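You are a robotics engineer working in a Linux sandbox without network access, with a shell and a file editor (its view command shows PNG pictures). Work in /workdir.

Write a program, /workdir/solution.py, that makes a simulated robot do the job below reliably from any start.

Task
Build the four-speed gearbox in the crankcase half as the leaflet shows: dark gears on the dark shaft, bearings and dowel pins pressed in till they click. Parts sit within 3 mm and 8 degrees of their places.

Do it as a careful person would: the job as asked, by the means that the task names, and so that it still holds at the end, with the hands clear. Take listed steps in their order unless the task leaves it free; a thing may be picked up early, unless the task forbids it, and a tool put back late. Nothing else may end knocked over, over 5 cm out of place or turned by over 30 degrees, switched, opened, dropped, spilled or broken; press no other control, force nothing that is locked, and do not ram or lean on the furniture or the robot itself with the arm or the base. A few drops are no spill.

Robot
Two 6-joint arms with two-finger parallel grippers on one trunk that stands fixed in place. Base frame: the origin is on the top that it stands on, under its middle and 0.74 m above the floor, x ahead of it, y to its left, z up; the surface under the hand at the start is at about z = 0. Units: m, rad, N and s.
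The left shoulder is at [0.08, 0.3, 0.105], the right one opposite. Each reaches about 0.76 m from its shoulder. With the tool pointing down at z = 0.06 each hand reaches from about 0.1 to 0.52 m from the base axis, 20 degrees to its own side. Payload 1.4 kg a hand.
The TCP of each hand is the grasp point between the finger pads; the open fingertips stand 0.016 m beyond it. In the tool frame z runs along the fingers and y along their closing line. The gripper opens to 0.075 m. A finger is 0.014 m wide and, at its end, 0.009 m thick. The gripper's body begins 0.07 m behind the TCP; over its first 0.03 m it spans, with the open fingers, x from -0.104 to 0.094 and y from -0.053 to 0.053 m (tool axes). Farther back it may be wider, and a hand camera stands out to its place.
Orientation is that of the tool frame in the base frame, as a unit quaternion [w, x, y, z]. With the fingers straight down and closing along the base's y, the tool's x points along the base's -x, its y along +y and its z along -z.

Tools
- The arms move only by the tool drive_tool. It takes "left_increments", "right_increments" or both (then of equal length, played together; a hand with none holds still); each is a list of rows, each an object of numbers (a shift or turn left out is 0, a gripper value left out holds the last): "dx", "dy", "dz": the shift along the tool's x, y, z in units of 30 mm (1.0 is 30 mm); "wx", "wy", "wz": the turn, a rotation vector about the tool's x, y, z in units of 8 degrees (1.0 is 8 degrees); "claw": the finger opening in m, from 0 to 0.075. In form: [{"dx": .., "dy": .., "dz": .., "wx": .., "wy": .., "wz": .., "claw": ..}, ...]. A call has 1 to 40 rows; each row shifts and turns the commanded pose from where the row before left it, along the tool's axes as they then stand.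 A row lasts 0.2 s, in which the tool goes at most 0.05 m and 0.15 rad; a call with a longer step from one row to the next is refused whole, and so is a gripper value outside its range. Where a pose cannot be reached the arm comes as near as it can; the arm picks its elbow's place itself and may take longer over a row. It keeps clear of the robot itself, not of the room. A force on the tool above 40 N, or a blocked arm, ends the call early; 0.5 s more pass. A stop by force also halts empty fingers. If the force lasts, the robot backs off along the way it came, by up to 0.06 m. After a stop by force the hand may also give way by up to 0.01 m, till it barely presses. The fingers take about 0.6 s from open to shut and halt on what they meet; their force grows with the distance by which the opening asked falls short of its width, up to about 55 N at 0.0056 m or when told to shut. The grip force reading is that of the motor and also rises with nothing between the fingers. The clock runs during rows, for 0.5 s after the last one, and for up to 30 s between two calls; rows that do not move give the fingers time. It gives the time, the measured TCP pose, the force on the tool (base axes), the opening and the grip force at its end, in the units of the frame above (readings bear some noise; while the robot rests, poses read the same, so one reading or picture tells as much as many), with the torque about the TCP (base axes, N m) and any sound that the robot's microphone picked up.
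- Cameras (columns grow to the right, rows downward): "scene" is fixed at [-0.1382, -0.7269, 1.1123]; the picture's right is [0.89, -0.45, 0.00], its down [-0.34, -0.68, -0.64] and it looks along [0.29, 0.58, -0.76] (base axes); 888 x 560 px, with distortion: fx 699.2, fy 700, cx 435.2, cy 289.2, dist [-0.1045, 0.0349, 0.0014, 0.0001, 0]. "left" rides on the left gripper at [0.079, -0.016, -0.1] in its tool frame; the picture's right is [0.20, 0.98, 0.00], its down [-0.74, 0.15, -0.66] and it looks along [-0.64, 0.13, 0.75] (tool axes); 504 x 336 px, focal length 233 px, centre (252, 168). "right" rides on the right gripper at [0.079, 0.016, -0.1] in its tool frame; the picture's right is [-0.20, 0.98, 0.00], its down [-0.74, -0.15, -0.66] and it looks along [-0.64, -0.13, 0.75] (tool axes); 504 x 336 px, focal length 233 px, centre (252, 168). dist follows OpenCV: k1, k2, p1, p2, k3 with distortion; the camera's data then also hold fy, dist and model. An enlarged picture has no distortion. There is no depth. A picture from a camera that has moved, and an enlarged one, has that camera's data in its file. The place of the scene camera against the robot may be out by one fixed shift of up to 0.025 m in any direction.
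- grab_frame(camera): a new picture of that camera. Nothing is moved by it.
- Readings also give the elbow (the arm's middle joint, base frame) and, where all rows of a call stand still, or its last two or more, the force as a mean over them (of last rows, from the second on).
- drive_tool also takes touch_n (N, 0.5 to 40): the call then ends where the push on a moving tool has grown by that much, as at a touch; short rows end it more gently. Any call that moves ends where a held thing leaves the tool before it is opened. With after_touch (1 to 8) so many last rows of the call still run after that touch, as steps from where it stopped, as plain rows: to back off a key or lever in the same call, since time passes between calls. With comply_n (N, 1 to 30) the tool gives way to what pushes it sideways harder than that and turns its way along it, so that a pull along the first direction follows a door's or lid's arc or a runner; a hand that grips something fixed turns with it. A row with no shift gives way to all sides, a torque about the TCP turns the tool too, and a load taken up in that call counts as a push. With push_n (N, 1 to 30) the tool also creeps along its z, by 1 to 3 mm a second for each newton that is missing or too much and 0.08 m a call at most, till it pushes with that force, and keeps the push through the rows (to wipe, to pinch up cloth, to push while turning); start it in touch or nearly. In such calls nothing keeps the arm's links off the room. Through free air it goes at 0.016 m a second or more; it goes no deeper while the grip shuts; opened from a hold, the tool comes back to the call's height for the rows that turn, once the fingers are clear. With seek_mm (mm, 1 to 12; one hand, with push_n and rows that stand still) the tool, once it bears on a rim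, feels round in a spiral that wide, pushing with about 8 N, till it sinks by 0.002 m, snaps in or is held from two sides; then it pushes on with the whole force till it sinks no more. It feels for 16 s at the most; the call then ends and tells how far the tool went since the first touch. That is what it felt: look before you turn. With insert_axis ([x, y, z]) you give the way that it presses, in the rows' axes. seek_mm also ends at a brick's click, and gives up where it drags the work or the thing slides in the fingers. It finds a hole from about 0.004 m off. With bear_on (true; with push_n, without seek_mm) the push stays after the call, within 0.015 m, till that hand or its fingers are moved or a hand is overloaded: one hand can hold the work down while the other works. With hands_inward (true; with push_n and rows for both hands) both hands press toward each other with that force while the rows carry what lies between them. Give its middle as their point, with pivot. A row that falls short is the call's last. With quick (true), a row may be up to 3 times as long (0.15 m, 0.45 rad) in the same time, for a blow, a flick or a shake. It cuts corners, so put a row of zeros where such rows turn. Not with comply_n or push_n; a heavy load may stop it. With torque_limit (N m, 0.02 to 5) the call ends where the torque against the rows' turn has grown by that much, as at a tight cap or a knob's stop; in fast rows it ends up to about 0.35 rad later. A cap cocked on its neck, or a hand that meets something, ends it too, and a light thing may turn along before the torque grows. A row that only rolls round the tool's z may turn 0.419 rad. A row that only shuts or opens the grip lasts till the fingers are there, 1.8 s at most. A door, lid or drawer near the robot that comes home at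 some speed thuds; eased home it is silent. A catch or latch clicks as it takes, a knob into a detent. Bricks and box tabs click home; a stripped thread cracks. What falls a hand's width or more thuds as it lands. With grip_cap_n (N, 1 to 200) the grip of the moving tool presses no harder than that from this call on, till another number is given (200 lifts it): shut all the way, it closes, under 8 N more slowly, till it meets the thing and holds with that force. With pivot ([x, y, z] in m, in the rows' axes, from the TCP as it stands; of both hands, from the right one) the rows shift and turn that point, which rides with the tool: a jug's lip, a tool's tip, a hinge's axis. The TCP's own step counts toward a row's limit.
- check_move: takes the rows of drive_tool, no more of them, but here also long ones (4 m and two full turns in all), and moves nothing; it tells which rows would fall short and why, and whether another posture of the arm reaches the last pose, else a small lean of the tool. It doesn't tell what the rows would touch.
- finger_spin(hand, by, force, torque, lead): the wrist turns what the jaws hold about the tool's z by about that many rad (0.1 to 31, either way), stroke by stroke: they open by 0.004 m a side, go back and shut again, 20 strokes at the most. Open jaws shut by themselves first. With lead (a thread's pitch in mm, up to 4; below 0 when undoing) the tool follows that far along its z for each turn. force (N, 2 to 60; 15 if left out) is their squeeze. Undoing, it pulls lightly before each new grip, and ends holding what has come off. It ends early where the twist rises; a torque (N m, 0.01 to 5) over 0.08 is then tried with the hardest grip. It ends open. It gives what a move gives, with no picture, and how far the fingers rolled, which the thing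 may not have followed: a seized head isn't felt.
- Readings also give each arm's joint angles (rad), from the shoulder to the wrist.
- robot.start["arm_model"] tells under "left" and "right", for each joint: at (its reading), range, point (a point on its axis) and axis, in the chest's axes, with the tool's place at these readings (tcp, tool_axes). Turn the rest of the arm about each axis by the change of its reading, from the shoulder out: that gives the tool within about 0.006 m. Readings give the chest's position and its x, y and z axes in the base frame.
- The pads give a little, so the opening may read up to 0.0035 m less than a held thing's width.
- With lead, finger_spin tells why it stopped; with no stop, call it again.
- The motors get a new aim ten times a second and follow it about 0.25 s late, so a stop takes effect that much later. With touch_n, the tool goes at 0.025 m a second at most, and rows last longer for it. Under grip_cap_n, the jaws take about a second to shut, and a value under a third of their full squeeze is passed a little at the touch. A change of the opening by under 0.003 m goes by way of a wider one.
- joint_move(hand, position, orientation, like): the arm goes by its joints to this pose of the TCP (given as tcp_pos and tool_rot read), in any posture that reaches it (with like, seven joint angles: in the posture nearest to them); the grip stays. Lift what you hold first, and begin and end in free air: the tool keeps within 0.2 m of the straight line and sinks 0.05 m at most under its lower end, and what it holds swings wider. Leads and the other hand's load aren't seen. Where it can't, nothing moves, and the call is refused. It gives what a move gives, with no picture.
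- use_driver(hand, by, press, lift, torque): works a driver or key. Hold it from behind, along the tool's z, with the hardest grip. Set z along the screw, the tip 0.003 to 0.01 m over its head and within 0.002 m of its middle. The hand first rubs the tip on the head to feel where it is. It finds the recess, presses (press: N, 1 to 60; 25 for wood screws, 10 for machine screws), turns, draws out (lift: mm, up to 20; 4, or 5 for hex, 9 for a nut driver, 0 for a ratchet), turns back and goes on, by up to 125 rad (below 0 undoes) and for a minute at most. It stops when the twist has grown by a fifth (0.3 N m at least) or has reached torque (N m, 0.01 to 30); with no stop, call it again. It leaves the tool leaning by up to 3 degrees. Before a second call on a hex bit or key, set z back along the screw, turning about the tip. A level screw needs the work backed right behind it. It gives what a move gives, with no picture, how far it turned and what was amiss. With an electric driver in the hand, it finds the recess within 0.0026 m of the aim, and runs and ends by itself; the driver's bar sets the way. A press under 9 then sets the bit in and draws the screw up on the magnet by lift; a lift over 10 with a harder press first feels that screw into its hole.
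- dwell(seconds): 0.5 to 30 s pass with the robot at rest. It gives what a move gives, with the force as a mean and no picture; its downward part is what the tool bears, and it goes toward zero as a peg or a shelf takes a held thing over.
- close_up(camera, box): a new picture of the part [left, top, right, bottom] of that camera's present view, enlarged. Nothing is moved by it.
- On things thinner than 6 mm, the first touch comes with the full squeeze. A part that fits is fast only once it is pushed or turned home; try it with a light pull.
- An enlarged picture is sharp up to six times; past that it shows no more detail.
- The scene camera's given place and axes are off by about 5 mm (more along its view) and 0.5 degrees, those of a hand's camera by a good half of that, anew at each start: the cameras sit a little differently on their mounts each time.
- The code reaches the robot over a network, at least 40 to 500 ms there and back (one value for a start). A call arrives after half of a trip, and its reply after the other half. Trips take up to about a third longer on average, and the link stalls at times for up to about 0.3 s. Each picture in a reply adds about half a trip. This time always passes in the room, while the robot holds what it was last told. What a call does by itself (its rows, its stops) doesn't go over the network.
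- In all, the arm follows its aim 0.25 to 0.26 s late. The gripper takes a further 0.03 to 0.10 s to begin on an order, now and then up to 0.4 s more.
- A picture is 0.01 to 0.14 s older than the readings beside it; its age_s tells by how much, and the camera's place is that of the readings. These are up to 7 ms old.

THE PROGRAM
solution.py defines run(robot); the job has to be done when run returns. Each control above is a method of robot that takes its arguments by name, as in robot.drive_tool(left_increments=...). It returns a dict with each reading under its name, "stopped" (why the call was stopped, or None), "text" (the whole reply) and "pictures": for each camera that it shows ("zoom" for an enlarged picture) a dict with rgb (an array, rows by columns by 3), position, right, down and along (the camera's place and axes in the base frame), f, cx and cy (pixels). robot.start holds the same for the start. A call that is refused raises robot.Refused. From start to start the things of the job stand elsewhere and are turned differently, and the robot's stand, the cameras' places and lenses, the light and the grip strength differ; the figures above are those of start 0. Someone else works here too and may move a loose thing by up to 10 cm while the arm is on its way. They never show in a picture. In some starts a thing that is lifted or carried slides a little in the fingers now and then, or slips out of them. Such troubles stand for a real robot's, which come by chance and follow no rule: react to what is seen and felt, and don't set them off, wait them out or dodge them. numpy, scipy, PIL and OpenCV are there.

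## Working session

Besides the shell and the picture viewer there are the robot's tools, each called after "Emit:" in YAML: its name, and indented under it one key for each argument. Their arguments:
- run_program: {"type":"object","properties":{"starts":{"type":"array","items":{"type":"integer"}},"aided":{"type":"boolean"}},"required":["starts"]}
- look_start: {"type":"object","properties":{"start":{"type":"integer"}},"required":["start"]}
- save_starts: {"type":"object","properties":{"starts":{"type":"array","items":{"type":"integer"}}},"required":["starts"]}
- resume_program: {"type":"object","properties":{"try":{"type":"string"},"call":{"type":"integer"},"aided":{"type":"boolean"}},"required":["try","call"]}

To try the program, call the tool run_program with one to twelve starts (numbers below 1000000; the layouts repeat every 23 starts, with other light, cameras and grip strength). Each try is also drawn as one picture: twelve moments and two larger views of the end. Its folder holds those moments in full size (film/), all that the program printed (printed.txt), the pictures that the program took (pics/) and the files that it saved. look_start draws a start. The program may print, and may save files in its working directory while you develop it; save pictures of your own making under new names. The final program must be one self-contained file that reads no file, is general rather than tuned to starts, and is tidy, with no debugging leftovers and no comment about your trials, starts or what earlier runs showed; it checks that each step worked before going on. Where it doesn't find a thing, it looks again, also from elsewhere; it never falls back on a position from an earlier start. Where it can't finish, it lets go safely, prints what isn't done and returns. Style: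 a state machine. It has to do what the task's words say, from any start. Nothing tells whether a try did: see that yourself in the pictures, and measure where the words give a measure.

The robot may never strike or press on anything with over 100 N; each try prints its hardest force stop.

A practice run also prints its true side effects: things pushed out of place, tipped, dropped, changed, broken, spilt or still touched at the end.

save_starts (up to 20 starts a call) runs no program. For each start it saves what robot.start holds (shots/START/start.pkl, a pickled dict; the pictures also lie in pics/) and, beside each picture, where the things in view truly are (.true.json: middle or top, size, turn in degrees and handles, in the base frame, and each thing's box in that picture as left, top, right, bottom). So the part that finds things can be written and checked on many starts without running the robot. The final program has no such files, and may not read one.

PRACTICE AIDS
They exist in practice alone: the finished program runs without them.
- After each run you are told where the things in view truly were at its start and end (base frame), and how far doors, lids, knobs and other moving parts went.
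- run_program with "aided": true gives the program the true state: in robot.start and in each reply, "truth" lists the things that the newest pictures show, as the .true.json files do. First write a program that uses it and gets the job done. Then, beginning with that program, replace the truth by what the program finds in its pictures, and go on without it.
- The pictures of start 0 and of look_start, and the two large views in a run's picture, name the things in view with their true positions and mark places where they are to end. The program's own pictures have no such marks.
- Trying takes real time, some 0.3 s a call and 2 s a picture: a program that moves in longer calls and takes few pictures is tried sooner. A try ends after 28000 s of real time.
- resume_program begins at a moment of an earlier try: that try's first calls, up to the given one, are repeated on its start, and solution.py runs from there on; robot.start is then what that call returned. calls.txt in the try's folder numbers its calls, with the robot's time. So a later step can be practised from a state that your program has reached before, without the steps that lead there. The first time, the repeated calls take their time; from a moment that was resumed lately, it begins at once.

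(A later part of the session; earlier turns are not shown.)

```bash
cd /workdir; cat src/j_job.py
```

```text
# ---------------------------------------------------------------- the job

class State(Enum):
    SURVEY = auto()
    SEARCH = auto()
    CHOOSE = auto()
    APPROACH = auto()
    GRASP = auto()
    CARRY = auto()
    ALIGN = auto()
    ENTER = auto()
    INSERT = auto()
    RELEASE = auto()
    PRESS = auto()
    CHECK = auto()
    SET_DOWN = auto()
    INSPECT = auto()
    STRAIGHTEN = auto()
    RESEAT = auto()
    RECOVER = auto()
    RETIRE = auto()
    DONE = auto()


class Job:
    """The state machine: each state is a method that returns the next state."""
    FOLDED = (-0.6, -0.3, 1.1, 1.5)
    OUT_OF_VIEW = [(-1.8, 0.12, 1.4, 1.25), FOLDED, (0.4, 0.12, 1.4, 1.25)]
    TAPS = [radius * MM * np.array([np.cos(2.4 * tap), np.sin(2.4 * tap), 0])
            for tap, radius in enumerate([0, 0, 1.2, 1.4, 1.6, 1.8, 2.0, 2.3, 2.6, 2.9, 3.2, 3.5])]
    PATIENCE = 14

    def __init__(self, robot):
        self.robot, self.bench = robot, Bench()
        self.hands = self.bench.arms = [Hand(robot, name, self.bench) for name in ("left", "right")]
        self.lookout = Lookout(robot, self.bench)
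        self.steps, self.placed, self.refuted, self.loosened, self.faults = leaflet_steps(), [], [], [], []
        self.hand = self.plan = self.goal = self.unseen = self.askew = self.broken_off = None
        self.tries = self.taps = self.setbacks = self.presses = 0
        self.lost, self.short, self.sure = {}, 0.0, False

    def run(self):
        state = State.SURVEY
        while state is not State.DONE:
            try:
                state = getattr(self, state.name.lower())()
            except (Interrupted, self.robot.Refused):
                self.tries += 1
                self.broken_off = self.broken_off if state is State.RECOVER else state
                state = State.RECOVER if self.tries < 2 * self.PATIENCE else State.DONE
        for fault in [f"{step.kind} ({step.hole}) is not in place" for step in self.steps] + self.faults:
            print(f"Not done: {fault}.")

    @property
    def step(self):
        return self.steps[0]

    # ---- the two arms

    def park(self, posture=FOLDED):
        """Brings both arms to a posture well above the bench."""
        joints = np.array([*posture, np.pi / 2, 0])
        for hand in sorted(self.hands, key=lambda hand: hand is not self.hand):
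            if np.abs(hand.joints - joints).max() > 0.1:
                self.hand = hand
                hand.travel(joints)
        self.hand = None

    def use(self, hand):
        """Makes this the working hand; on its first use it takes its bearings from the case."""
        if hand is not self.hand:
            if self.hand is not None:
                self.park()
            self.hand = hand
        if hand.calibration.learnt_at is None:
            hand.overlook(apply(self.bench.case, CASE.middle))
            hand.find_fingers()
            hand.sight_case(0.05)
            hand.sight_case()

    # ---- finding things

    def wanted(self):
        return [step.kind for step in self.steps]

    def missing(self, strict=False):
        """The kinds of which too few are known; strictly, a lost part counts only where it is seen convincingly."""
        found = [part.name for part in self.bench.loose if convincing(part) or not (strict and part.name in self.lost)]
        return [name for name in KINDS if found.count(name) < self.wanted().count(name)]

    def doubted(self, find):
        """Whether closer looks have twice refuted such a find."""
        return sum(find.name == part.name and np.linalg.norm(find.place - part.place) < 0.01 for part in self.refuted) > 1

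    def take_stock(self, finds):
        """Adds finds to the loose parts, keeping as many of each kind as are still wanted."""
        bench, finds = self.bench, [find for find in finds if not self.doubted(find)]
        if all(name in self.missing() for name in IN_HOLDER):
            pair = paired([find for find in finds if find.in_holder])
            finds = [find for find in finds if not find.in_holder] + pair
            if pair:
                along = about(2, heading(pair[1].place - pair[0].place))
                bench.holder = pose(pair[0].place) @ along @ pose([0.082, -0.012, 0])
        finds = [find for find in finds if not any(
            part.in_holder and np.linalg.norm(find.place - part.place) < 0.02 for part in bench.loose)]
        parts = distinct(bench.loose + finds)
        bench.loose = [part for name in KINDS
                       for part in [part for part in parts if part.name == name][:self.wanted().count(name)]]

    def from_hand(self, middle, turn=0.0):
        """Takes the nearer hand over a place; gives that hand and the place."""
        self.use(min(self.hands, key=lambda hand: np.linalg.norm(middle - hand.foot[:3, 3]) - 0.12 * (hand is self.hand)))
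        try:
            self.hand.overlook(middle, turn)
        except Interrupted:
            self.hand.anchor()
        return self.hand, [middle]

    def rounds(self):
        """Ever wider rounds of looks, each a camera and the places that it looks at: where the part was lost and into
        the case, from the scene camera, and from the hands at whatever has not been seen yet."""
        case, clue = apply(self.bench.case, CASE.middle) * [1, 1, 0], self.lost.get(self.step.kind)
        places = grid((0.06, case[1] - 0.45), (0.62, case[1] + 0.42))[::5, ::5].reshape(-1, 3)
        self.unseen = places = places[self.bench.room(places) > 5 * MM]
        clues = [] if clue is None else [clue, case] if np.linalg.norm(clue - case) < 0.25 else [clue]
        for middle, turn in product(clues, (0, 0.9, -0.9)):
            yield self.from_hand(middle, turn)
        for posture in self.OUT_OF_VIEW:
            self.park(posture)
            yield self.lookout, self.lookout.tiles()
        for turn in (0, 0.6):
            middle = case
            while len(self.unseen) > 2:
                gains = (np.linalg.norm(self.unseen - self.unseen[:, None], axis=-1) < 0.11).sum(1)
                middle = self.unseen[np.argmax(gains / (0.5 + np.linalg.norm(self.unseen - middle, axis=1)))]
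                self.unseen = self.unseen[np.linalg.norm(self.unseen - middle, axis=1) > 0.05]
                yield self.from_hand(middle, turn)
            self.unseen = places

    def survey(self):
        """Finds the case and the card, with the arms swung out of the scene camera's way."""
        for posture in self.OUT_OF_VIEW:
            self.park(posture)
            if self.lookout.find_case() and self.lookout.find_card():
                return State.SEARCH
        return State.RETIRE if self.bench.card is None else State.SEARCH

    def scan(self, camera, middle):
        """The missing parts that a camera shows round a place."""
        def look(points):
            view = camera.look(points)
            view.blockers += self.bench.fixed_blockers()
            return view
        view, unseen = look(box(pose(middle), camera.SPAN, 0.04)), self.unseen
        self.unseen = unseen[~(view.sees(unseen) & view.sees(unseen + 0.02 * UP) & (np.abs(unseen - middle).max(1) < 0.17))]
        hunted = {name for name, clue in self.lost.items()
                  if camera is not self.lookout and clue is not None and np.linalg.norm(clue - middle) < 0.25}
        return detect(look, view, grid(middle - 0.18, middle + 0.18), self.bench, self.missing(strict=True),
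                      set(self.wanted()), set(self.lost), hunted)

    def search(self):
        """Looks for the parts that are not yet known: at first for all of them, later for those that are needed next."""
        first = self.unseen is None
        if not first:
            self.lost.setdefault(self.step.kind, None)
        for number, (camera, middles) in enumerate(self.rounds()):
            self.take_stock([find for middle in middles for find in self.scan(camera, middle)])
            missing = self.missing(strict=number < 5)
            if not missing or not (first or self.step.kind in missing):
                break
            self.lost = {name: None for name in missing if KINDS[name].shape.height > 0.05} | self.lost
        return State.CHOOSE if first or self.candidates() else State.RETIRE

    def refute(self, part, place):
        """Forgets a part that is not as it seemed to be."""
        self.bench.loose = [other for other in self.bench.loose
                            if other is not part and not (part.in_holder and other.in_holder)]
        self.refuted.append(Part(part.name, pose(place)))
        self.lost[part.name] = place

    def candidates(self):
        return [part for part in self.bench.loose if part.name == self.step.kind]

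    # ---- fetching a part

    def choose(self):
        """Picks the part, the hand and the hold for the next step."""
        if not self.steps:
            return State.INSPECT
        self.tries += 1
        if self.tries > self.PATIENCE:
            return State.RETIRE
        if not self.candidates():
            return State.SEARCH
        self.plan = plan_step(self.bench, self.step, self.candidates(), self.hand)
        if self.plan.cost > HOPELESS:
            if not self.unbar():
                self.refute(self.plan.part, self.plan.part.place)
            return State.CHOOSE
        self.use(self.plan.hand)
        return State.APPROACH

    def unbar(self):
        """Forgets which tool poses have failed; tells whether there were any."""
        barred = any(hand.barred for hand in self.hands)
        for hand in self.hands:
            hand.barred = []
        return barred

    def approach(self):
        """Goes above the part and makes sure that it is there and of the right kind."""
        hand, part = self.hand, self.plan.part
        hand.anchor()
        hand.travel(hand.joints_for(raised(self.plan.pick, pick_rise(part))), pick_opening(part.kind))
        place = part.place
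        view = hand.sight_loose(part, first=True)
        others = [] if view is None else [examine(view, rival) for rival in rivals(view, part, set(self.wanted()))]
        others = [other for other in others if other.evidence > 1.1 * part.evidence]
        if view is None or others:
            self.refute(part, place)
            self.take_stock(others)
            return State.SEARCH if part.name in self.missing() else State.CHOOSE
        if np.linalg.norm(part.place - place) > 0.015:
            return State.CHOOSE
        if not hand.reaches(self.plan.pick):
            raise Interrupted("the robot would be in its own way")
        return State.GRASP

    def grasp(self):
        """Brings the fingers round the part, grips it and lifts it."""
        hand, plan, part = self.hand, self.plan, self.plan.part
        tips, rise = TIP * UP, pick_rise(part) - 0.014
        hand.line(raised(plan.pick, rise))
        hand.centre(tips, apply(raised(plan.pick, rise), tips), 0, (1.5 * MM, 4 * MM))
        hand.line(raised(plan.pick, 4 * MM), stride=0.007)
        if hand.sight_loose(part, first=False) is None:
            raise Unseen("the part between the fingers")
        hand.centre(tips, apply(plan.pick, tips), 0, (1 * MM, 0.8 * MM))
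        hand.grip(0)
        if not -4.5 * MM < hand.opening - part.kind.width < (4.5 if part.shape.teeth else 1.5) * MM:
            raise Interrupted("the grip is not the part's width")
        self.bench.loose.remove(part)
        self.goal, self.taps, self.setbacks = None, 0, 0
        hand.take(part)
        hand.rise(LOOK_RISE)
        hand.sight_held()
        return State.CARRY if plan.stop is None else State.SET_DOWN

    def set_down(self):
        """Puts the held part on a free place on the bench, to be gripped anew."""
        hand, part = self.hand, self.hand.part
        options = []
        for stop in [self.plan.stop or part, *stops_for(self.bench, part)]:
            rating = rate_loose(hand, stop, hand.hold[None], part, 0.1)
            costs = rating.cost[0] + 30 * (rating.short[0] > drop_allowed(stop)) + 5 * (stop is not self.plan.stop)
            options += zip(costs, rating.frames, rating.short[0])
        _, self.goal, short = min(options, key=lambda option: option[0])
        hand.travel(hand.joints_for(self.tool_at(short + LOOK_RISE)))
        with suppress(Unseen):
            hand.sight_held()
        hand.line(self.tool_at(short + 4 * MM), stride=6 * MM)
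        hand.line(self.tool_at(short - 3 * MM), stride=2 * MM, free=False)
        part.frame = Part(part.name, self.goal).resting(hand.part_with().frame)
        self.bench.loose.append(part)
        hand.let_go(pick_rise(part))
        return State.CHOOSE

    # ---- building it in

    def tool_at(self, height, centre=None):
        """The tool frame that has the held part this high above its goal, and over another centre if one is given."""
        frame = raised(self.goal, height)
        if centre is not None:
            frame[:2, 3] = centre[:2]
        return frame @ inverse(self.hand.hold)

    def height(self):
        """How far the held part's foot is above its goal."""
        return (self.hand.tool @ self.hand.carried - self.goal)[2, 3]

    def shaft(self, hole):
        return next(part for part in self.bench.built if part.name == hole + " shaft")

    def mouth(self):
        """The middle of the hole's rim or of the shaft's end."""
        if self.step.threaded:
            shaft = self.shaft(self.step.hole)
            return apply(shaft.frame, shaft.shape.height * UP)
        return apply(self.goal, self.step.depth * UP)

    def lookout_frame(self):
        """Where the hand stops above the mouth: aside, so as to see a shaft's end or to keep off tall neighbours."""
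        hand, frame = self.hand, self.tool_at(self.step.depth + LOOK_RISE)
        if self.step.threaded:
            away = unit((self.mouth() - (frame @ hand.mount)[:3, 3]) * [1, 1, 0])
            shifts = np.outer([1, 0.5, 0], away * (hand.part.shape.radius - 8 * MM))
        else:
            shifts = np.vstack([np.zeros(3), circle(0.01, 0, np.inf)[0]])
        frames = np.array([pose(shift) @ frame for shift in shifts])
        clear = np.minimum(clearance(self.bench, frames, hand.balls()), 8 * MM if self.step.threaded else 0.02)
        return frames[np.argmax(clear + np.minimum(joint_room(hand.joints_for(frames)), 0.02))]

    def carry(self):
        """Takes the part above its place, and measures the case, the hold and the shaft anew."""
        hand, step, hold = self.hand, self.step, self.hand.hold
        rating = rate_step(hand, step, hold[None], 1.5 * MM)
        turning = 0 if self.goal is None else np.linalg.norm(rating.frames - self.goal, axis=(1, 2))
        spin = np.argmin(rating.cost[0] + 2 * turning)
        if rating.cost[0, spin] > HOPELESS:
            return State.SET_DOWN
        self.goal, self.short = rating.frames[spin], rating.short[0, spin]
        hand.travel(hand.joints_for(self.lookout_frame()))
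        if not hand.sight_case():
            raise Unseen("the case")
        view = hand.sight_held(box(pose(self.mouth()), 0.012, -0.02))
        if np.linalg.norm(twist_between(hold, hand.hold) * np.repeat([1, 0.04], 3)) > 3 * MM and self.tries < self.PATIENCE:
            self.tries += 1
            return State.CARRY
        if step.threaded:
            measure_lean(view, self.shaft(step.hole), self.shaft(step.hole).frame)
        if np.linalg.norm((apply(hand.tool, hand.hold[:3, 3]) - self.mouth())[:2]) > 5 * MM:
            hand.line(self.tool_at(step.depth + LOOK_RISE - 5 * MM, self.mouth()))
        hand.line(self.tool_at(step.depth + HOVER, self.mouth()), stride=6 * MM)
        return State.ALIGN

    def align(self):
        """Brings the held part over the mouth; after a miss it aims a little to one side."""
        hand, target = self.hand, self.mouth() + self.TAPS[self.taps]
        hand.centre(hand.hold[:3, 3], target, HOVER, (1.5 * MM, 2.5 * MM))
        for look in range(3):
            if not hand.sight_case():
                raise Unseen("the case")
            if look == 0 and self.taps:
                hand.sight_held()
            before = hand.tool
            hand.centre(hand.hold[:3, 3], target, HOVER, (0.6 * MM, 2.5 * MM))
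            if np.linalg.norm(twist_between(before, hand.tool)[:3]) < 2 * MM:
                break
        return State.ENTER

    def enter(self):
        """Lowers the part gently and feels whether it goes in."""
        hand, step, foot, mouth = self.hand, self.step, self.hand.hold[:3, 3], self.mouth()
        entered = step.depth - np.clip(0.6 * (step.depth - self.short + MARGIN), 1.7 * MM, 2.5 * MM)
        hand.clicked = False
        for depth in (7 * MM, 10 * MM, 13 * MM):
            hand.lower(foot, mouth[2] - depth)
            if self.height() < entered:
                return State.INSERT
            if hand.force[2] > 4:
                break
        hand.lower(foot, mouth[2] + HOVER)
        self.taps += 1
        if self.taps == len(self.TAPS):
            raise Interrupted("the part does not enter")
        if self.taps % 3 and not step.threaded:
            return State.ALIGN
        hand.rise(LOOK_RISE - HOVER)
        return State.CARRY

    def insert(self):
        """Takes the part down as far as the hand can follow it."""
        hand, step = self.hand, self.step
        if step.threaded:
            hand.line(self.tool_at(step.depth - 0.016, self.mouth()), stride=4 * MM, free=False)
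        if not step.pressed:
            hand.line(self.tool_at(self.short - 2 * MM * (self.short < MM)), stride=5 * MM, free=False)
        elif self.short < 2 * MM:
            hand.press()
        if not step.threaded and not step.pressed and self.height() > self.short + 3 * MM:
            hand.bear(10)
            hand.ease()
            if self.height() > self.short + 3 * MM:
                raise Interrupted("the shaft sticks")
        return State.RELEASE

    def count_as_built(self, part, sure):
        """Notes a part as in its place; sure tells that it was felt to go in and, if it is a pressed one, heard."""
        part.frame = pose(self.goal[:3, 3], upright(part.frame)[:3, :3])
        self.bench.built.append(part)
        self.sure, self.presses = sure, 0

    def release(self):
        hand, step, below = self.hand, self.step, max(self.step.depth - self.height(), 0)
        self.count_as_built(hand.part_with(), hand.clicked or not step.pressed)
        hand.let_go(below + pick_rise(self.bench.built[-1]) - 8 * MM)
        return State.CHECK if self.sure else State.PRESS

    def fingers_on(self, part, seat, holds, opening, rise, penalties):
        """Takes the hand that is best for it above a part in the case; gives the tool frame for that part's seat."""
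        sights = apply(self.bench.case, CASE.rim[0][::20])
        ratings = [rate(hand, seat, holds, opening, rise, sights, 3 * MM, part) for hand in self.hands]
        costs = np.array([rating.cost + penalties + 3 * (hand is not self.hand) for hand, rating in zip(self.hands, ratings)])
        which, hold, spin = np.unravel_index(np.argmin(costs), costs.shape)
        if not np.isfinite(costs.min()):
            raise Interrupted("there is no room for the hand")
        hand, frame = self.hands[which], ratings[which].frames[spin] @ inverse(holds[hold])
        self.use(hand)
        hand.travel(hand.joints_for(raised(frame, rise)), opening)
        if not hand.sight_case():
            hand.barred.append(frame)
            raise Unseen("the case")
        return frame

    def push_home(self, step, part, rise):
        """Presses on a part, which may sit up to rise above its home, with the fingertips."""
        opening, tips = 0.021 if step.threaded else 0.0 if part.kind.tall else 0.012, TIP * UP
        frame = self.fingers_on(part, self.bench.case @ step.spot, pressing_holds(part.kind), opening, rise + 0.012,
                                (TILTS[:, None] / (12 * DEG)) ** 2)
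        hand = self.hand
        hand.clicked = False
        try:
            hand.line(raised(frame, rise), free=False)
            hand.centre(tips, apply(frame, tips), rise, (1 * MM, 2.5 * MM), free=False)
            if step.threaded:
                hand.line(frame, stride=5 * MM, free=False)
            else:
                hand.lower(tips, apply(frame, tips)[2])
            hand.press()
        finally:
            self.sure = self.sure or hand.clicked
        hand.rise(rise + 5 * MM)

    def press(self):
        """Presses the part home."""
        part = self.bench.built[-1]
        self.presses += 1
        self.push_home(self.step, part, self.step.depth)
        self.hand.rise(0.02)
        self.hand.travel(self.hand.joints, pick_opening(part.kind))
        return State.CHECK

    def check(self):
        """Looks whether the part is home, if need be from other sides too."""
        hand, step, part = self.hand, self.step, self.bench.built[-1]
        clicked, seen = step.pressed and self.sure, None
        for turn in (None, 0.6, -0.6):
            if turn is not None:
                hand.overlook(part.place, turn)
            seen = hand.sight_built(part, step.depth) if hand.sight_case() else None
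            if seen is not None or clicked:
                break
        if seen is None and not clicked and (part.kind.tall or not self.sure):
            self.lost[part.name] = self.bench.built.pop().place
            return State.SEARCH
        high = seen is not None and (seen - part.frame)[2, 3] > 3 * MM
        if not clicked and (high or step.pressed):
            if self.presses < 3:
                return State.PRESS
            if high:
                return State.RETIRE
            self.faults.append(f"{step.kind} ({step.hole}) sits in place but was not heard to click")
        self.placed.append((self.steps.pop(0), part))
        self.tries, self.presses = 0, 0
        self.unbar()
        return State.CHOOSE

    # ---- finishing

    def inspect(self):
        """Looks whether the two stacks, the kick shaft and the drum still stand in their places, and straight."""
        self.use(self.hand or self.hands[0])
        hand, offsets = self.hand, []
        unseen = [(step, part) for step, part in self.placed if part.name in ("bronze bush", "kick shaft", "shift drum")]
        for turn in np.roll([0.5, -0.5, 0], self.presses + self.tries):
            if unseen:
                hand.overlook(apply(self.bench.case, CASE.middle), turn)
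            for step, part in list(unseen) if unseen and hand.sight_case() else []:
                seen, seat = hand.sight_built(part, 0), self.bench.case @ step.spot
                if seen is not None:
                    unseen.remove((step, part))
                    offsets.append(((apply(seen, part.shape.middle) - seat[:3, 3]) * [1, 1, 0], part, seat))
        if not offsets:
            raise Unseen("the gearbox")
        for step, part in unseen:
            if part.kind.tall:
                return self.redo(step, part)
        self.askew = max(offsets, key=lambda entry: np.linalg.norm(entry[0]))
        if np.linalg.norm(self.askew[0]) > (1.6 if self.presses < 3 else 2.6) * MM:
            if self.presses < 6:
                return State.STRAIGHTEN
            self.faults.append(f"{self.askew[1].name} stands askew")
        if not any(hand.popped for hand in self.hands) or self.presses >= 6:
            return State.RETIRE
        self.loosened = [(step, part) for step, part in self.placed if part.kind.tall]
        return State.RESEAT

    def redo(self, step, part):
        """Takes up a step again whose part has left its place."""
        self.placed.remove((step, part))
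        self.bench.built.remove(part)
        self.steps.append(step)
        self.lost[part.name] = part.place
        return State.SEARCH

    def reseat(self):
        """After something was heard to pop out of its seat, presses the shafts and the pins home once more."""
        for hand in self.hands:
            hand.popped = False
        while self.loosened:
            self.push_home(*self.loosened.pop(0), 6 * MM)
        self.presses += 1
        return State.INSPECT

    def straighten(self):
        """Grips a leaning part where it stands, brings it upright and lets go."""
        (offset, part, seat), tips = self.askew, TIP * UP
        self.presses += 1
        across = np.cos(heading(seat[:2, 0]) + SPINS - heading(offset)) ** 2
        aside = pose(offset * max(part.kind.grip / part.shape.middle[2], 1))
        frame = self.fingers_on(part, aside @ seat, holds_of(part), pick_opening(part.kind), pick_rise(part),
                                6 * across + ((TILTS[:, None] - 8 * DEG) / (18 * DEG)) ** 2)
        hand, rise = self.hand, pick_rise(part) - 0.014
        hand.line(raised(frame, rise))
        hand.centre(tips, apply(frame, tips), rise, (1.5 * MM, 4 * MM))
        hand.line(raised(frame, 2 * MM), stride=0.007)
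        hand.sight_case()
        hand.grip(0)
        hand.line(inverse(aside) @ frame, stride=3 * MM, free=False)
        hand.centre(tips, apply(inverse(aside) @ frame, tips), 0, (0.6 * MM, 5 * MM), tries=3, free=False)
        hand.grip(pick_opening(part.kind))
        hand.rise(pick_rise(part))
        return State.INSPECT

    def recover(self):
        """Frees the hand after a move was broken off, and goes on from what it still holds."""
        hand, state = self.hand, self.broken_off
        if hand is None:
            return State.SURVEY if self.bench.card is None else State.CHOOSE
        with suppress(Interrupted):
            hand.send([{}])
        slipped = hand.part is not None and not hand.holding
        if slipped:
            part = hand.part_with()
            if self.goal is not None and self.plan.stop is None and np.linalg.norm((part.frame - self.goal)[:2, 3]) < 8 * MM:
                self.count_as_built(part, False)
            else:
                self.lost[part.name] = part.place
        elif state in (State.APPROACH, State.GRASP) and hand.part is None:
            hand.barred.append(self.plan.pick)
        elif hand.holding and self.goal is not None:
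            hand.barred.append(self.tool_at(0))
        if not hand.holding:
            hand.grip(hand.opening + 2 * RELEASE_PLAY if hand.opening > 4 * MM else 0.024)
        with suppress(Interrupted):
            hand.rise(0.03)
        hand.anchor()
        self.taps = 0
        if hand.holding:
            self.setbacks += 1
            return State.CARRY if self.plan.stop is None and self.setbacks < 3 else State.SET_DOWN
        if state is State.RETIRE or self.tries > self.PATIENCE:
            return State.RETIRE
        if self.bench.card is None:
            return State.SURVEY
        if len(self.bench.built) > len(self.placed):
            return State.CHECK
        return State.SEARCH if slipped else State.RESEAT if self.loosened else State.CHOOSE

    def retire(self):
        self.park()
        return State.DONE


def run(robot):
    Job(robot).run()
```

```bash
cd /workdir; cat src/i_hand.py src/c_vision.py
```

```text
# ---------------------------------------------------------------- a hand at work

class Unseen(Interrupted):
    """A thing is not seen where it should be."""


class Hand(Arm):
    """An arm that knows the bench: it finds its way there, measures things with its camera and may hold a part."""
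    CASE_SPREAD = [0.02, 0.02, 0.02, 4 * DEG, 4 * DEG, 6 * DEG]
    SPAN = 0.12

    def __init__(self, robot, name, bench):
        self.bench, self.barred = bench, []
        self.part = self.carried = None
        super().__init__(robot, name)

    @property
    def hold(self):
        return squared(self.carried, LEFT)

    @property
    def holding(self):
        return self.part is not None and self.opening > 4 * MM

    def send(self, rows):
        super().send(rows)
        if self.part is not None and not self.holding:
            raise Interrupted("the part has slipped out")

    def take(self, part):
        self.part, self.carried, self.load = part, inverse(self.tool) @ part.frame, part.kind.weight
        part.propped = False

    def part_with(self):
        """Counts the part as no longer held, and gives it with the pose that it had in the fingers."""
        part, part.frame = self.part, self.tool @ self.carried
        self.part, self.carried, self.load = None, None, 0.0
        return part

    def let_go(self, rise):
        """Opens the fingers a little and lifts them off what they held."""
        self.ease()
        self.grip(self.opening + 2 * RELEASE_PLAY + 2 * MM)
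        self.rise(rise)

    def rise(self, way, opening=None):
        """Takes the fingertips straight up."""
        stations = [self.joints, *ascent(self, self.tool, apply(self.tool, TIP * UP)[2] + way, TIP * UP)]
        if np.isnan(stations).any():
            raise Interrupted("out of reach")
        self.follow(paced(self, np.array(stations), np.full(len(stations), 5 * MM)), opening)

    def balls(self, opening=None):
        """Balls that cover the hand, also with its fingers at another opening, and what it holds."""
        balls = [hand_balls(self.side, width) for width in (self.opening, opening) if width is not None]
        return np.vstack(balls if self.part is None else [*balls, part_balls(self.part.shape, self.carried)])

    def travel(self, joints, opening=None):
        """Goes to a posture. A part is carried low if all tall things are known; fingers move only in the clear."""
        pivot, balls = TIP * UP if self.part is None else self.carried[:3, 3], self.balls(opening)
        path = route(self, self.bench, joints, balls, pivot, self.part is not None and self.bench.charted)
        if opening is not None and abs(opening - self.opening) > 2 * MM:
            first = np.argmax(np.minimum(clearance(self.bench, self.calibration.tool([self.joints, *path]), balls), 0.012))
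            if first:
                self.follow(path[:first + 1])
                path = path[first - 1:] if first == len(path) else path[first:]
        self.follow(path, opening, rest=2)

    def overlook(self, point, turn=0.0):
        """Goes where the camera overlooks the bench round a point."""
        near_case = np.linalg.norm((point - self.bench.case[:3, 3])[:2]) < 0.25
        self.travel(vantage(self, point, 0.18 if near_case else 0.15, turn), WIDEST)

    def view(self, points, without=None):
        view = self.look(points)
        view.blockers += self.bench.blockers(without)
        if self.part is not None and without is not self.part:
            view.blockers.append((self.part.shape, self.tool @ self.carried))
        return view

    def sight_case(self, radius=0.012):
        """Corrects the calibration by a look at the case; tells whether it was seen."""
        case = self.bench.case
        view = self.view(box(case @ pose(CASE.middle), 0.08 + radius, 0))
        view.blockers = [blocker for blocker in view.blockers if blocker[0] is not CASE]
        fit = locate(view, CASE, case, self.CASE_SPREAD, radius)
        if fit.quality < 0.7:
            wider = locate(view, CASE, case, self.CASE_SPREAD, 1.5 * radius, 6,
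                           starts=variants(view, CASE, case, 4 * DEG, 0.05))
            fit = max(fit, wider, key=lambda fit: fit.quality)
        if fit.quality < 0.56 or fit.count < 100:
            return False
        self.learn(view, fit, case, [0.2 * MM] * 3 + [0.1 * DEG] * 3)
        return True

    def sight_loose(self, part, first):
        """Looks at a part on the bench and corrects its place and the calibration; gives the view if it is seen."""
        radius, spread = (0.025, [6 * MM] * 3 + [2 * DEG] * 2) if first else (7 * MM, [1.5 * MM] * 3 + [0.7 * DEG] * 2)
        if part.propped:
            self.sight_case()
        view = self.view(box(part.frame, part.shape.radius + radius, part.shape.height), part)
        starts = slewed(part, np.arange(-6, 7, 2) * DEG) if first and not part.standing else None
        if first and part.propped:
            starts, spread = variants(view, part.shape, part.frame, 6 * DEG, 0.04), FREE_SPREAD[:5]
        fit = locate(view, part.shape, part.frame, [*spread, 1], radius, starts=starts)
        if fit.quality < 0.5 or fit.count < 25:
            return None
        if not part.propped:
            expected = part.resting(fit.frame)
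            unmoved = first and part.standing and np.linalg.norm((expected - part.frame)[:2, 3]) < 0.015
            sway = 10 if not part.standing else 2 * DEG if part.in_holder else 0.4 * DEG
            expected[:2, 3] = part.frame[:2, 3]
            self.learn(view, fit, expected, [3 * MM if unmoved else 1] * 2 + [0.5 * MM, sway, sway, 10])
        part.frame, part.evidence = part.resting(fit.frame), outline_evidence(part, fit)
        return view

    def sight_held(self, points=()):
        """Measures how the part sits in the fingers, in which it may have slid; gives the view."""
        part = self.part
        view = self.view([*box(self.tool @ self.carried, part.shape.radius + 8 * MM, part.shape.height), *points], part)
        frame = self.tool @ self.carried
        fit = locate(view, part.shape, frame, [3 * MM] * 3 + [4 * DEG] * 2 + [1], 8 * MM)
        if fit.quality < 0.62:
            swung = self.tool @ pose(TIP * UP) @ about(1, np.arange(-24, 25, 6) * DEG) @ pose(-TIP * UP) @ self.carried
            wider = locate(view, part.shape, frame, [8 * MM] * 3 + [12 * DEG] * 2 + [1], 15 * MM, 5, starts=list(swung))
            fit = wider if wider.quality > fit.quality + 0.08 else fit
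        if fit.quality < 0.48 or fit.count < 25:
            raise Unseen("the part in the fingers")
        self.carried = inverse(self.tool) @ fit.frame
        view.blockers.append((part.shape, fit.frame))
        return view

    def sight_built(self, part, reach):
        """The pose of a part in the case, which may lean or sit up to reach above its place; None if it is not seen."""
        view = self.view(box(part.frame, part.shape.radius + 0.012, part.shape.height + reach), part)
        starts, long = list(raised(part.frame, np.arange(0, reach + MM, 8 * MM))), part.shape.height > 0.05
        if long:
            starts += [part.frame @ about(2, yaw) @ about(0, tip) @ about(2, -yaw)
                       for tip in (3 * DEG, 6 * DEG) for yaw in np.arange(8) * np.pi / 4]
        fit = locate(view, part.shape, part.frame, [2 * MM, 2 * MM, 6 * MM + reach / 4, 4 * DEG, 4 * DEG, 1], 7 * MM, 4,
                     starts=starts)
        if fit.quality < 0.45 or fit.count < 25:
            return None
        seated = long and fit.frame[2, 3] < part.frame[2, 3] + 3 * MM and measure_lean(view, part, fit.frame)
        return part.frame if seated else fit.frame


def measure_lean(view, part, guess):
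    """Measures how a tall part leans whose foot sits in the case; tells whether it could."""
    blockers = view.blockers
    view.blockers = [blocker for blocker in blockers if blocker[1] is not part.frame]
    foot, top = part.frame[:3, 3], part.shape.height * UP

    def pinned(frame):
        return pose(foot, swing(frame[:3, 2], unit(apply(frame, top) - foot)) @ frame[:3, :3])
    spread = [0.3 * MM, 0.3 * MM, 0.7 * MM, 3 * DEG, 3 * DEG, 1]
    fits = [refine(view, part.shape, pinned(frame), spread, 4, upright(pinned(frame)))
            for _, frame in slide(view, part.shape, pinned(guess), 6 * MM, 3)]
    view.blockers = blockers
    fit = max(fits, key=lambda fit: fit.quality, default=Fit(part.frame))
    measured = fit.quality > 0.5 and fit.count >= 25
    if measured:
        part.frame = pinned(fit.frame)
    return measured
# ---------------------------------------------------------------- fitting shapes to pictures

class View:
    """A picture, its lens, the pose of its camera and what hides things from it."""
    DIRECTIONS = 12

    def __init__(self, picture):
        left, _, right = np.linalg.svd(np.array([picture[key] for key in ("right", "down", "along")], float).T)
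        self.pose = pose(picture["position"], left @ right)
        self.focal = np.array([picture["f"], picture.get("fy", picture["f"])], float)
        self.centre = np.array([picture["cx"], picture["cy"]]) - 0.5
        self.distortion = picture.get("dist")
        self.rgb = np.asarray(picture["rgb"], np.float32)
        self.size = np.array(self.rgb.shape[1::-1])
        self.blockers = []
        self.cache = {}

    @property
    def eye(self):
        return self.pose[:3, 3]

    def distort(self, plane):
        if self.distortion is None:
            return plane
        k1, k2, p1, p2, k3 = self.distortion
        x, y = np.clip(plane[..., 0], -1.3, 1.3), np.clip(plane[..., 1], -1.3, 1.3)
        r2 = x * x + y * y
        gain = 1 + r2 * (k1 + r2 * (k2 + r2 * k3))
        return np.stack([x * gain + 2 * p1 * x * y + p2 * (r2 + 2 * x * x),
                         y * gain + p1 * (r2 + 2 * y * y) + 2 * p2 * x * y], -1)

    def project(self, points):
        local = apply(inverse(self.pose), points)
        return self.distort(local[..., :2] / np.maximum(local[..., 2:], 1e-4)) * self.focal + self.centre

    def on_plane(self, pixels, height):
        """Where the rays through these pixels meet a level plane."""
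        wanted = (np.asarray(pixels, float) - self.centre) / self.focal
        plane = wanted
        for _ in range(6):
            plane = plane + wanted - self.distort(plane)
        rays = np.concatenate([plane, np.ones_like(plane[..., :1])], -1) @ self.pose[:3, :3].T
        return self.eye + rays * (height - self.eye[2]) / np.minimum(rays[..., 2:], -1e-3)

    def scale(self, point):
        """Pixels to a metre at this point."""
        return self.focal[0] / max((point - self.eye) @ self.pose[:3, 2], 0.02)

    def contains(self, pixels, border=2):
        return np.all((pixels >= border) & (pixels < self.size - border - 1), axis=-1)

    def sees(self, points):
        clear = self.contains(self.project(points))
        for shape, frame in self.blockers:
            back = inverse(frame)
            clear &= ~shape.hides(apply(back, points), apply(back, self.eye), 0.7 * MM)
        return clear

    def gradients(self, shrink=1):
        """Colour gradients along x and y and the local brightness, as seven channels."""
        if ("gradients", shrink) not in self.cache:
            image = self.rgb
            if shrink > 1:
                image = cv2.resize(image, None, fx=1 / shrink, fy=1 / shrink, interpolation=cv2.INTER_AREA)
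            image = cv2.GaussianBlur(image, (0, 0), 0.8)
            grey = image.mean(2, keepdims=True)
            image = grey + 2 * (image - grey)
            level = cv2.GaussianBlur(grey, (0, 0), 2.5) + 40
            self.cache["gradients", shrink] = (cv2.Sobel(image, -1, 1, 0, scale=1 / 8),
                                               cv2.Sobel(image, -1, 0, 1, scale=1 / 8), level)
        return self.cache["gradients", shrink]

    def edge_maps(self, shrink):
        """For each direction, how surely an edge with that normal runs by each pixel."""
        if ("maps", shrink) not in self.cache:
            gx, gy, level = self.gradients(shrink)
            xx, xy, yy = (gx * gx).mean(2), (gx * gy).mean(2), (gy * gy).mean(2)
            size = np.sqrt(xx + yy)
            normal = 0.5 * np.arctan2(2 * xy, xx - yy)
            strength = edge_strength(size / level) * np.clip(size / (cv2.dilate(size, np.ones((3, 3))) + 1e-6), 0, 1) ** 3
            maps = []
            for k in range(self.DIRECTIONS):
                match = strength * np.maximum(np.cos(2 * (normal - k * np.pi / self.DIRECTIONS)), 0) ** 3
                maps.append(cv2.GaussianBlur(cv2.dilate(match.astype(np.float32), np.ones((2, 2))), (0, 0), 0.6))
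            self.cache["maps", shrink] = np.array(maps)
        return self.cache["maps", shrink]

    def tinted(self, points, tint):
        """For rows of points, how far the colour at each lies within a tint's ranges."""
        if tint not in self.cache:
            red, green, blue = np.moveaxis(np.log(cv2.GaussianBlur(self.rgb, (0, 0), 0.7) + 12), -1, 0)
            a, b = red - green, blue - green
            self.cache[tint] = ((a > tint[0]) & (a < tint[1]) & (b > tint[2]) & (b < tint[3])).astype(np.float32)
        return sample(self.cache[tint], self.project(points))


def edge_strength(contrast):
    return contrast ** 2 / (contrast ** 2 + 0.018 ** 2)


def sample(image, pixels):
    pixels = pixels.astype(np.float32)
    return cv2.remap(image, pixels[..., 0], pixels[..., 1], cv2.INTER_LINEAR, borderMode=cv2.BORDER_REPLICATE)


def visible_edges(view, shape, frame):
    """The points and directions of the shape's edges that the view shows, in the shape's frame."""
    points, tangents = shape.edges(apply(inverse(frame), view.eye))
    keep = view.sees(apply(frame, points))
    return points[keep], tangents[keep]


def image_edges(view, frame, points, tangents):
    pixels = view.project(apply(frame, points))
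    along = unit(view.project(apply(frame, points + 0.1 * MM * tangents)) - pixels)
    return pixels, np.stack([-along[:, 1], along[:, 0]], 1)


def nearest_edges(view, pixels, normals, reach):
    """Across each outline point, the offset to the likeliest edge and that edge's strength."""
    gx, gy, level = view.gradients()
    steps = np.arange(-np.ceil(2 * reach) - 2, np.ceil(2 * reach) + 3)
    line = pixels[:, None] + steps[None, :, None] * normals[:, None]
    gx, gy, nx, ny = sample(gx, line), sample(gy, line), normals[:, 0, None, None], normals[:, 1, None, None]
    across = np.sqrt(((gx * nx + gy * ny) ** 2).mean(2))
    along = np.sqrt(((gy * nx - gx * ny) ** 2).mean(2))
    before, middle, after = across[:, :-2], across[:, 1:-1], across[:, 2:]
    contrast = middle / sample(level, line)[:, 1:-1]
    strength = edge_strength(contrast) * (middle ** 2 / (middle ** 2 + along[:, 1:-1] ** 2 + 1e-9)) ** 3
    strength *= (middle >= before) & (middle > after)
    offset = steps[1:-1] + np.clip(0.5 * (before - after) / np.minimum(before + after - 2 * middle, -1e-6), -0.5, 0.5)
    best = np.argmax(strength * contrast ** 0.3 * np.exp(-0.5 * (offset / reach) ** 2), axis=1)
    rows = np.arange(len(pixels))
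    return offset[rows, best], strength[rows, best]


@dataclass
class Fit:
    """A shape's pose, the share of its visible outline found there, how well the pose is fixed, and the share found
    of the edges that run in the least supported direction."""
    frame: np.ndarray
    quality: float = 0.0
    count: int = 0
    information: np.ndarray = None
    weakest: float = 0.0


def refine(view, shape, frame, spread, reach, prior=None):
    """Moves a shape until its outline lies on the picture's edges; spread is the prior's uncertainty."""
    prior = frame if prior is None else prior
    stiffness = np.diag(1 / np.asarray(spread, float) ** 2)
    result = Fit(frame)
    for number, width in enumerate(np.r_[np.geomspace(max(reach, 1.2), 1.2, 6), 1.2, 1.2]):
        if number % 3 == 0:
            points, tangents = visible_edges(view, shape, frame)
            if len(points) < 8:
                return result
        pixels, normals = image_edges(view, frame, points, tangents)
        offset, strength = nearest_edges(view, pixels, normals, width)
        strength = strength * view.contains(pixels)
        shifted = view.project(apply(frame, points + 1e-5 * np.eye(3)[:, None]))
        shift = ((shifted - pixels) * normals).sum(-1).T / 1e-5
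        slope = np.hstack([shift, np.cross(points, shift)])
        step, pull = np.zeros(6), stiffness @ twist_between(frame, prior)
        for _ in range(3):
            weight = strength / (1 + ((offset - slope @ step) / width) ** 2) ** 2 / width ** 2
            information = slope.T @ (weight[:, None] * slope) * min(1.0, 80 / len(offset))
            push = slope.T @ (weight * offset) * min(1.0, 80 / len(offset))
            step = np.linalg.solve(information + stiffness, push + pull)
        frame = nudged(frame, step)
        found = strength * np.exp(-0.5 * ((offset - slope @ step) / 1.2) ** 2)
        shares = np.linalg.solve(normals.T @ normals + np.eye(2), normals.T @ (found[:, None] * normals))
        result = Fit(frame, float(found.mean()), len(offset), information, float(np.linalg.eigvals(shares).real.min()))
    return result


def slide(view, shape, frame, radius, count, level=False, whole=False):
    """Slides the outline, or what is in view of it, over the picture by up to radius (m), across the view or level;
    gives the best scores and their frames. In a whole outline, rare directions count for more than common ones."""
    points, tangents = shape.edges(apply(inverse(frame), view.eye)) if whole else visible_edges(view, shape, frame)
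    if len(points) < 12:
        return []
    middle = apply(frame, shape.middle)
    scale = view.scale(middle)
    shrink = int(np.clip(round(scale * shape.grain), 1, 4))
    every = max(1, len(points) // 150)
    pixels, normals = image_edges(view, frame, points[::every], tangents[::every])
    maps = view.edge_maps(shrink)
    span = int(np.ceil(radius * scale / shrink))
    bins = np.rint(np.arctan2(normals[:, 1], normals[:, 0]) / np.pi * view.DIRECTIONS).astype(int) % view.DIRECTIONS
    weights = np.maximum(np.bincount(bins, minlength=view.DIRECTIONS), 1) ** (-0.6 if whole else 0.0)
    totals = np.zeros((view.DIRECTIONS, 2 * span + 1, 2 * span + 1), np.float32)
    for (x, y), k in zip(((pixels + 0.5) / shrink + 0.5).astype(int).tolist(), bins.tolist()):
        x0, y0 = max(x - span, 0), max(y - span, 0)
        patch = maps[k, y0:max(y + span + 1, 0), x0:max(x + span + 1, 0)]
        x0, y0 = x0 - x + span, y0 - y + span
        totals[k, y0:y0 + patch.shape[0], x0:x0 + patch.shape[1]] += patch
    total = np.tensordot(weights / weights[bins].sum(), totals, 1)
    rows, columns = np.nonzero(total >= cv2.dilate(total, np.ones((5, 5))))
    hits = []
    for index in np.argsort(-total[rows, columns])[:count]:
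        shift = np.array([columns[index] - span, rows[index] - span]) * shrink
        move = view.on_plane(view.project(middle) + shift, middle[2]) - middle if level \
            else view.pose[:3, :2] @ shift / scale
        hits.append((total[rows[index], columns[index]], pose(move) @ frame))
    return hits


def variants(view, shape, frame, angle, share):
    """The frame, also tipped toward the camera and spun by an angle, and nearer or farther by a share."""
    middle, steps = apply(frame, shape.middle), (0, -1, 1)
    return [pose(middle + (middle - view.eye) * share * far, rotation(view.pose[:3, 0] * angle * tip))
            @ pose(-middle) @ frame @ about(2, angle * spin) for far in steps for tip in steps for spin in steps]


def locate(view, shape, frame, spread, radius, tries=3, level=False, starts=None):
    """Finds a shape within radius (m) of a frame or of other starts, whichever way its teeth stand."""
    spins = np.arange(4) * np.pi / 2 / shape.teeth if shape.teeth else [0.0]
    hits = [hit for start in starts or [frame] for spin in spins
            for hit in slide(view, shape, start @ about(2, spin), radius, tries, level)]
    hits.sort(key=lambda hit: -hit[0])
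    reach = 2.0 * np.clip(round(view.scale(apply(frame, shape.middle)) * shape.grain), 1, 4)
    fits = [refine(view, shape, start, spread, reach, frame @ about(2, twist_between(frame, start)[5]))
            for _, start in hits[:tries]]
    best = max(fits, key=lambda fit: fit.quality, default=Fit(frame))
    if best.quality > 0.35 and not level:
        prior = frame @ about(2, twist_between(frame, best.frame)[5])
        best = max(best, refine(view, shape, best.frame, spread, 1.5 * reach, prior), key=lambda fit: fit.quality)
    return best
```

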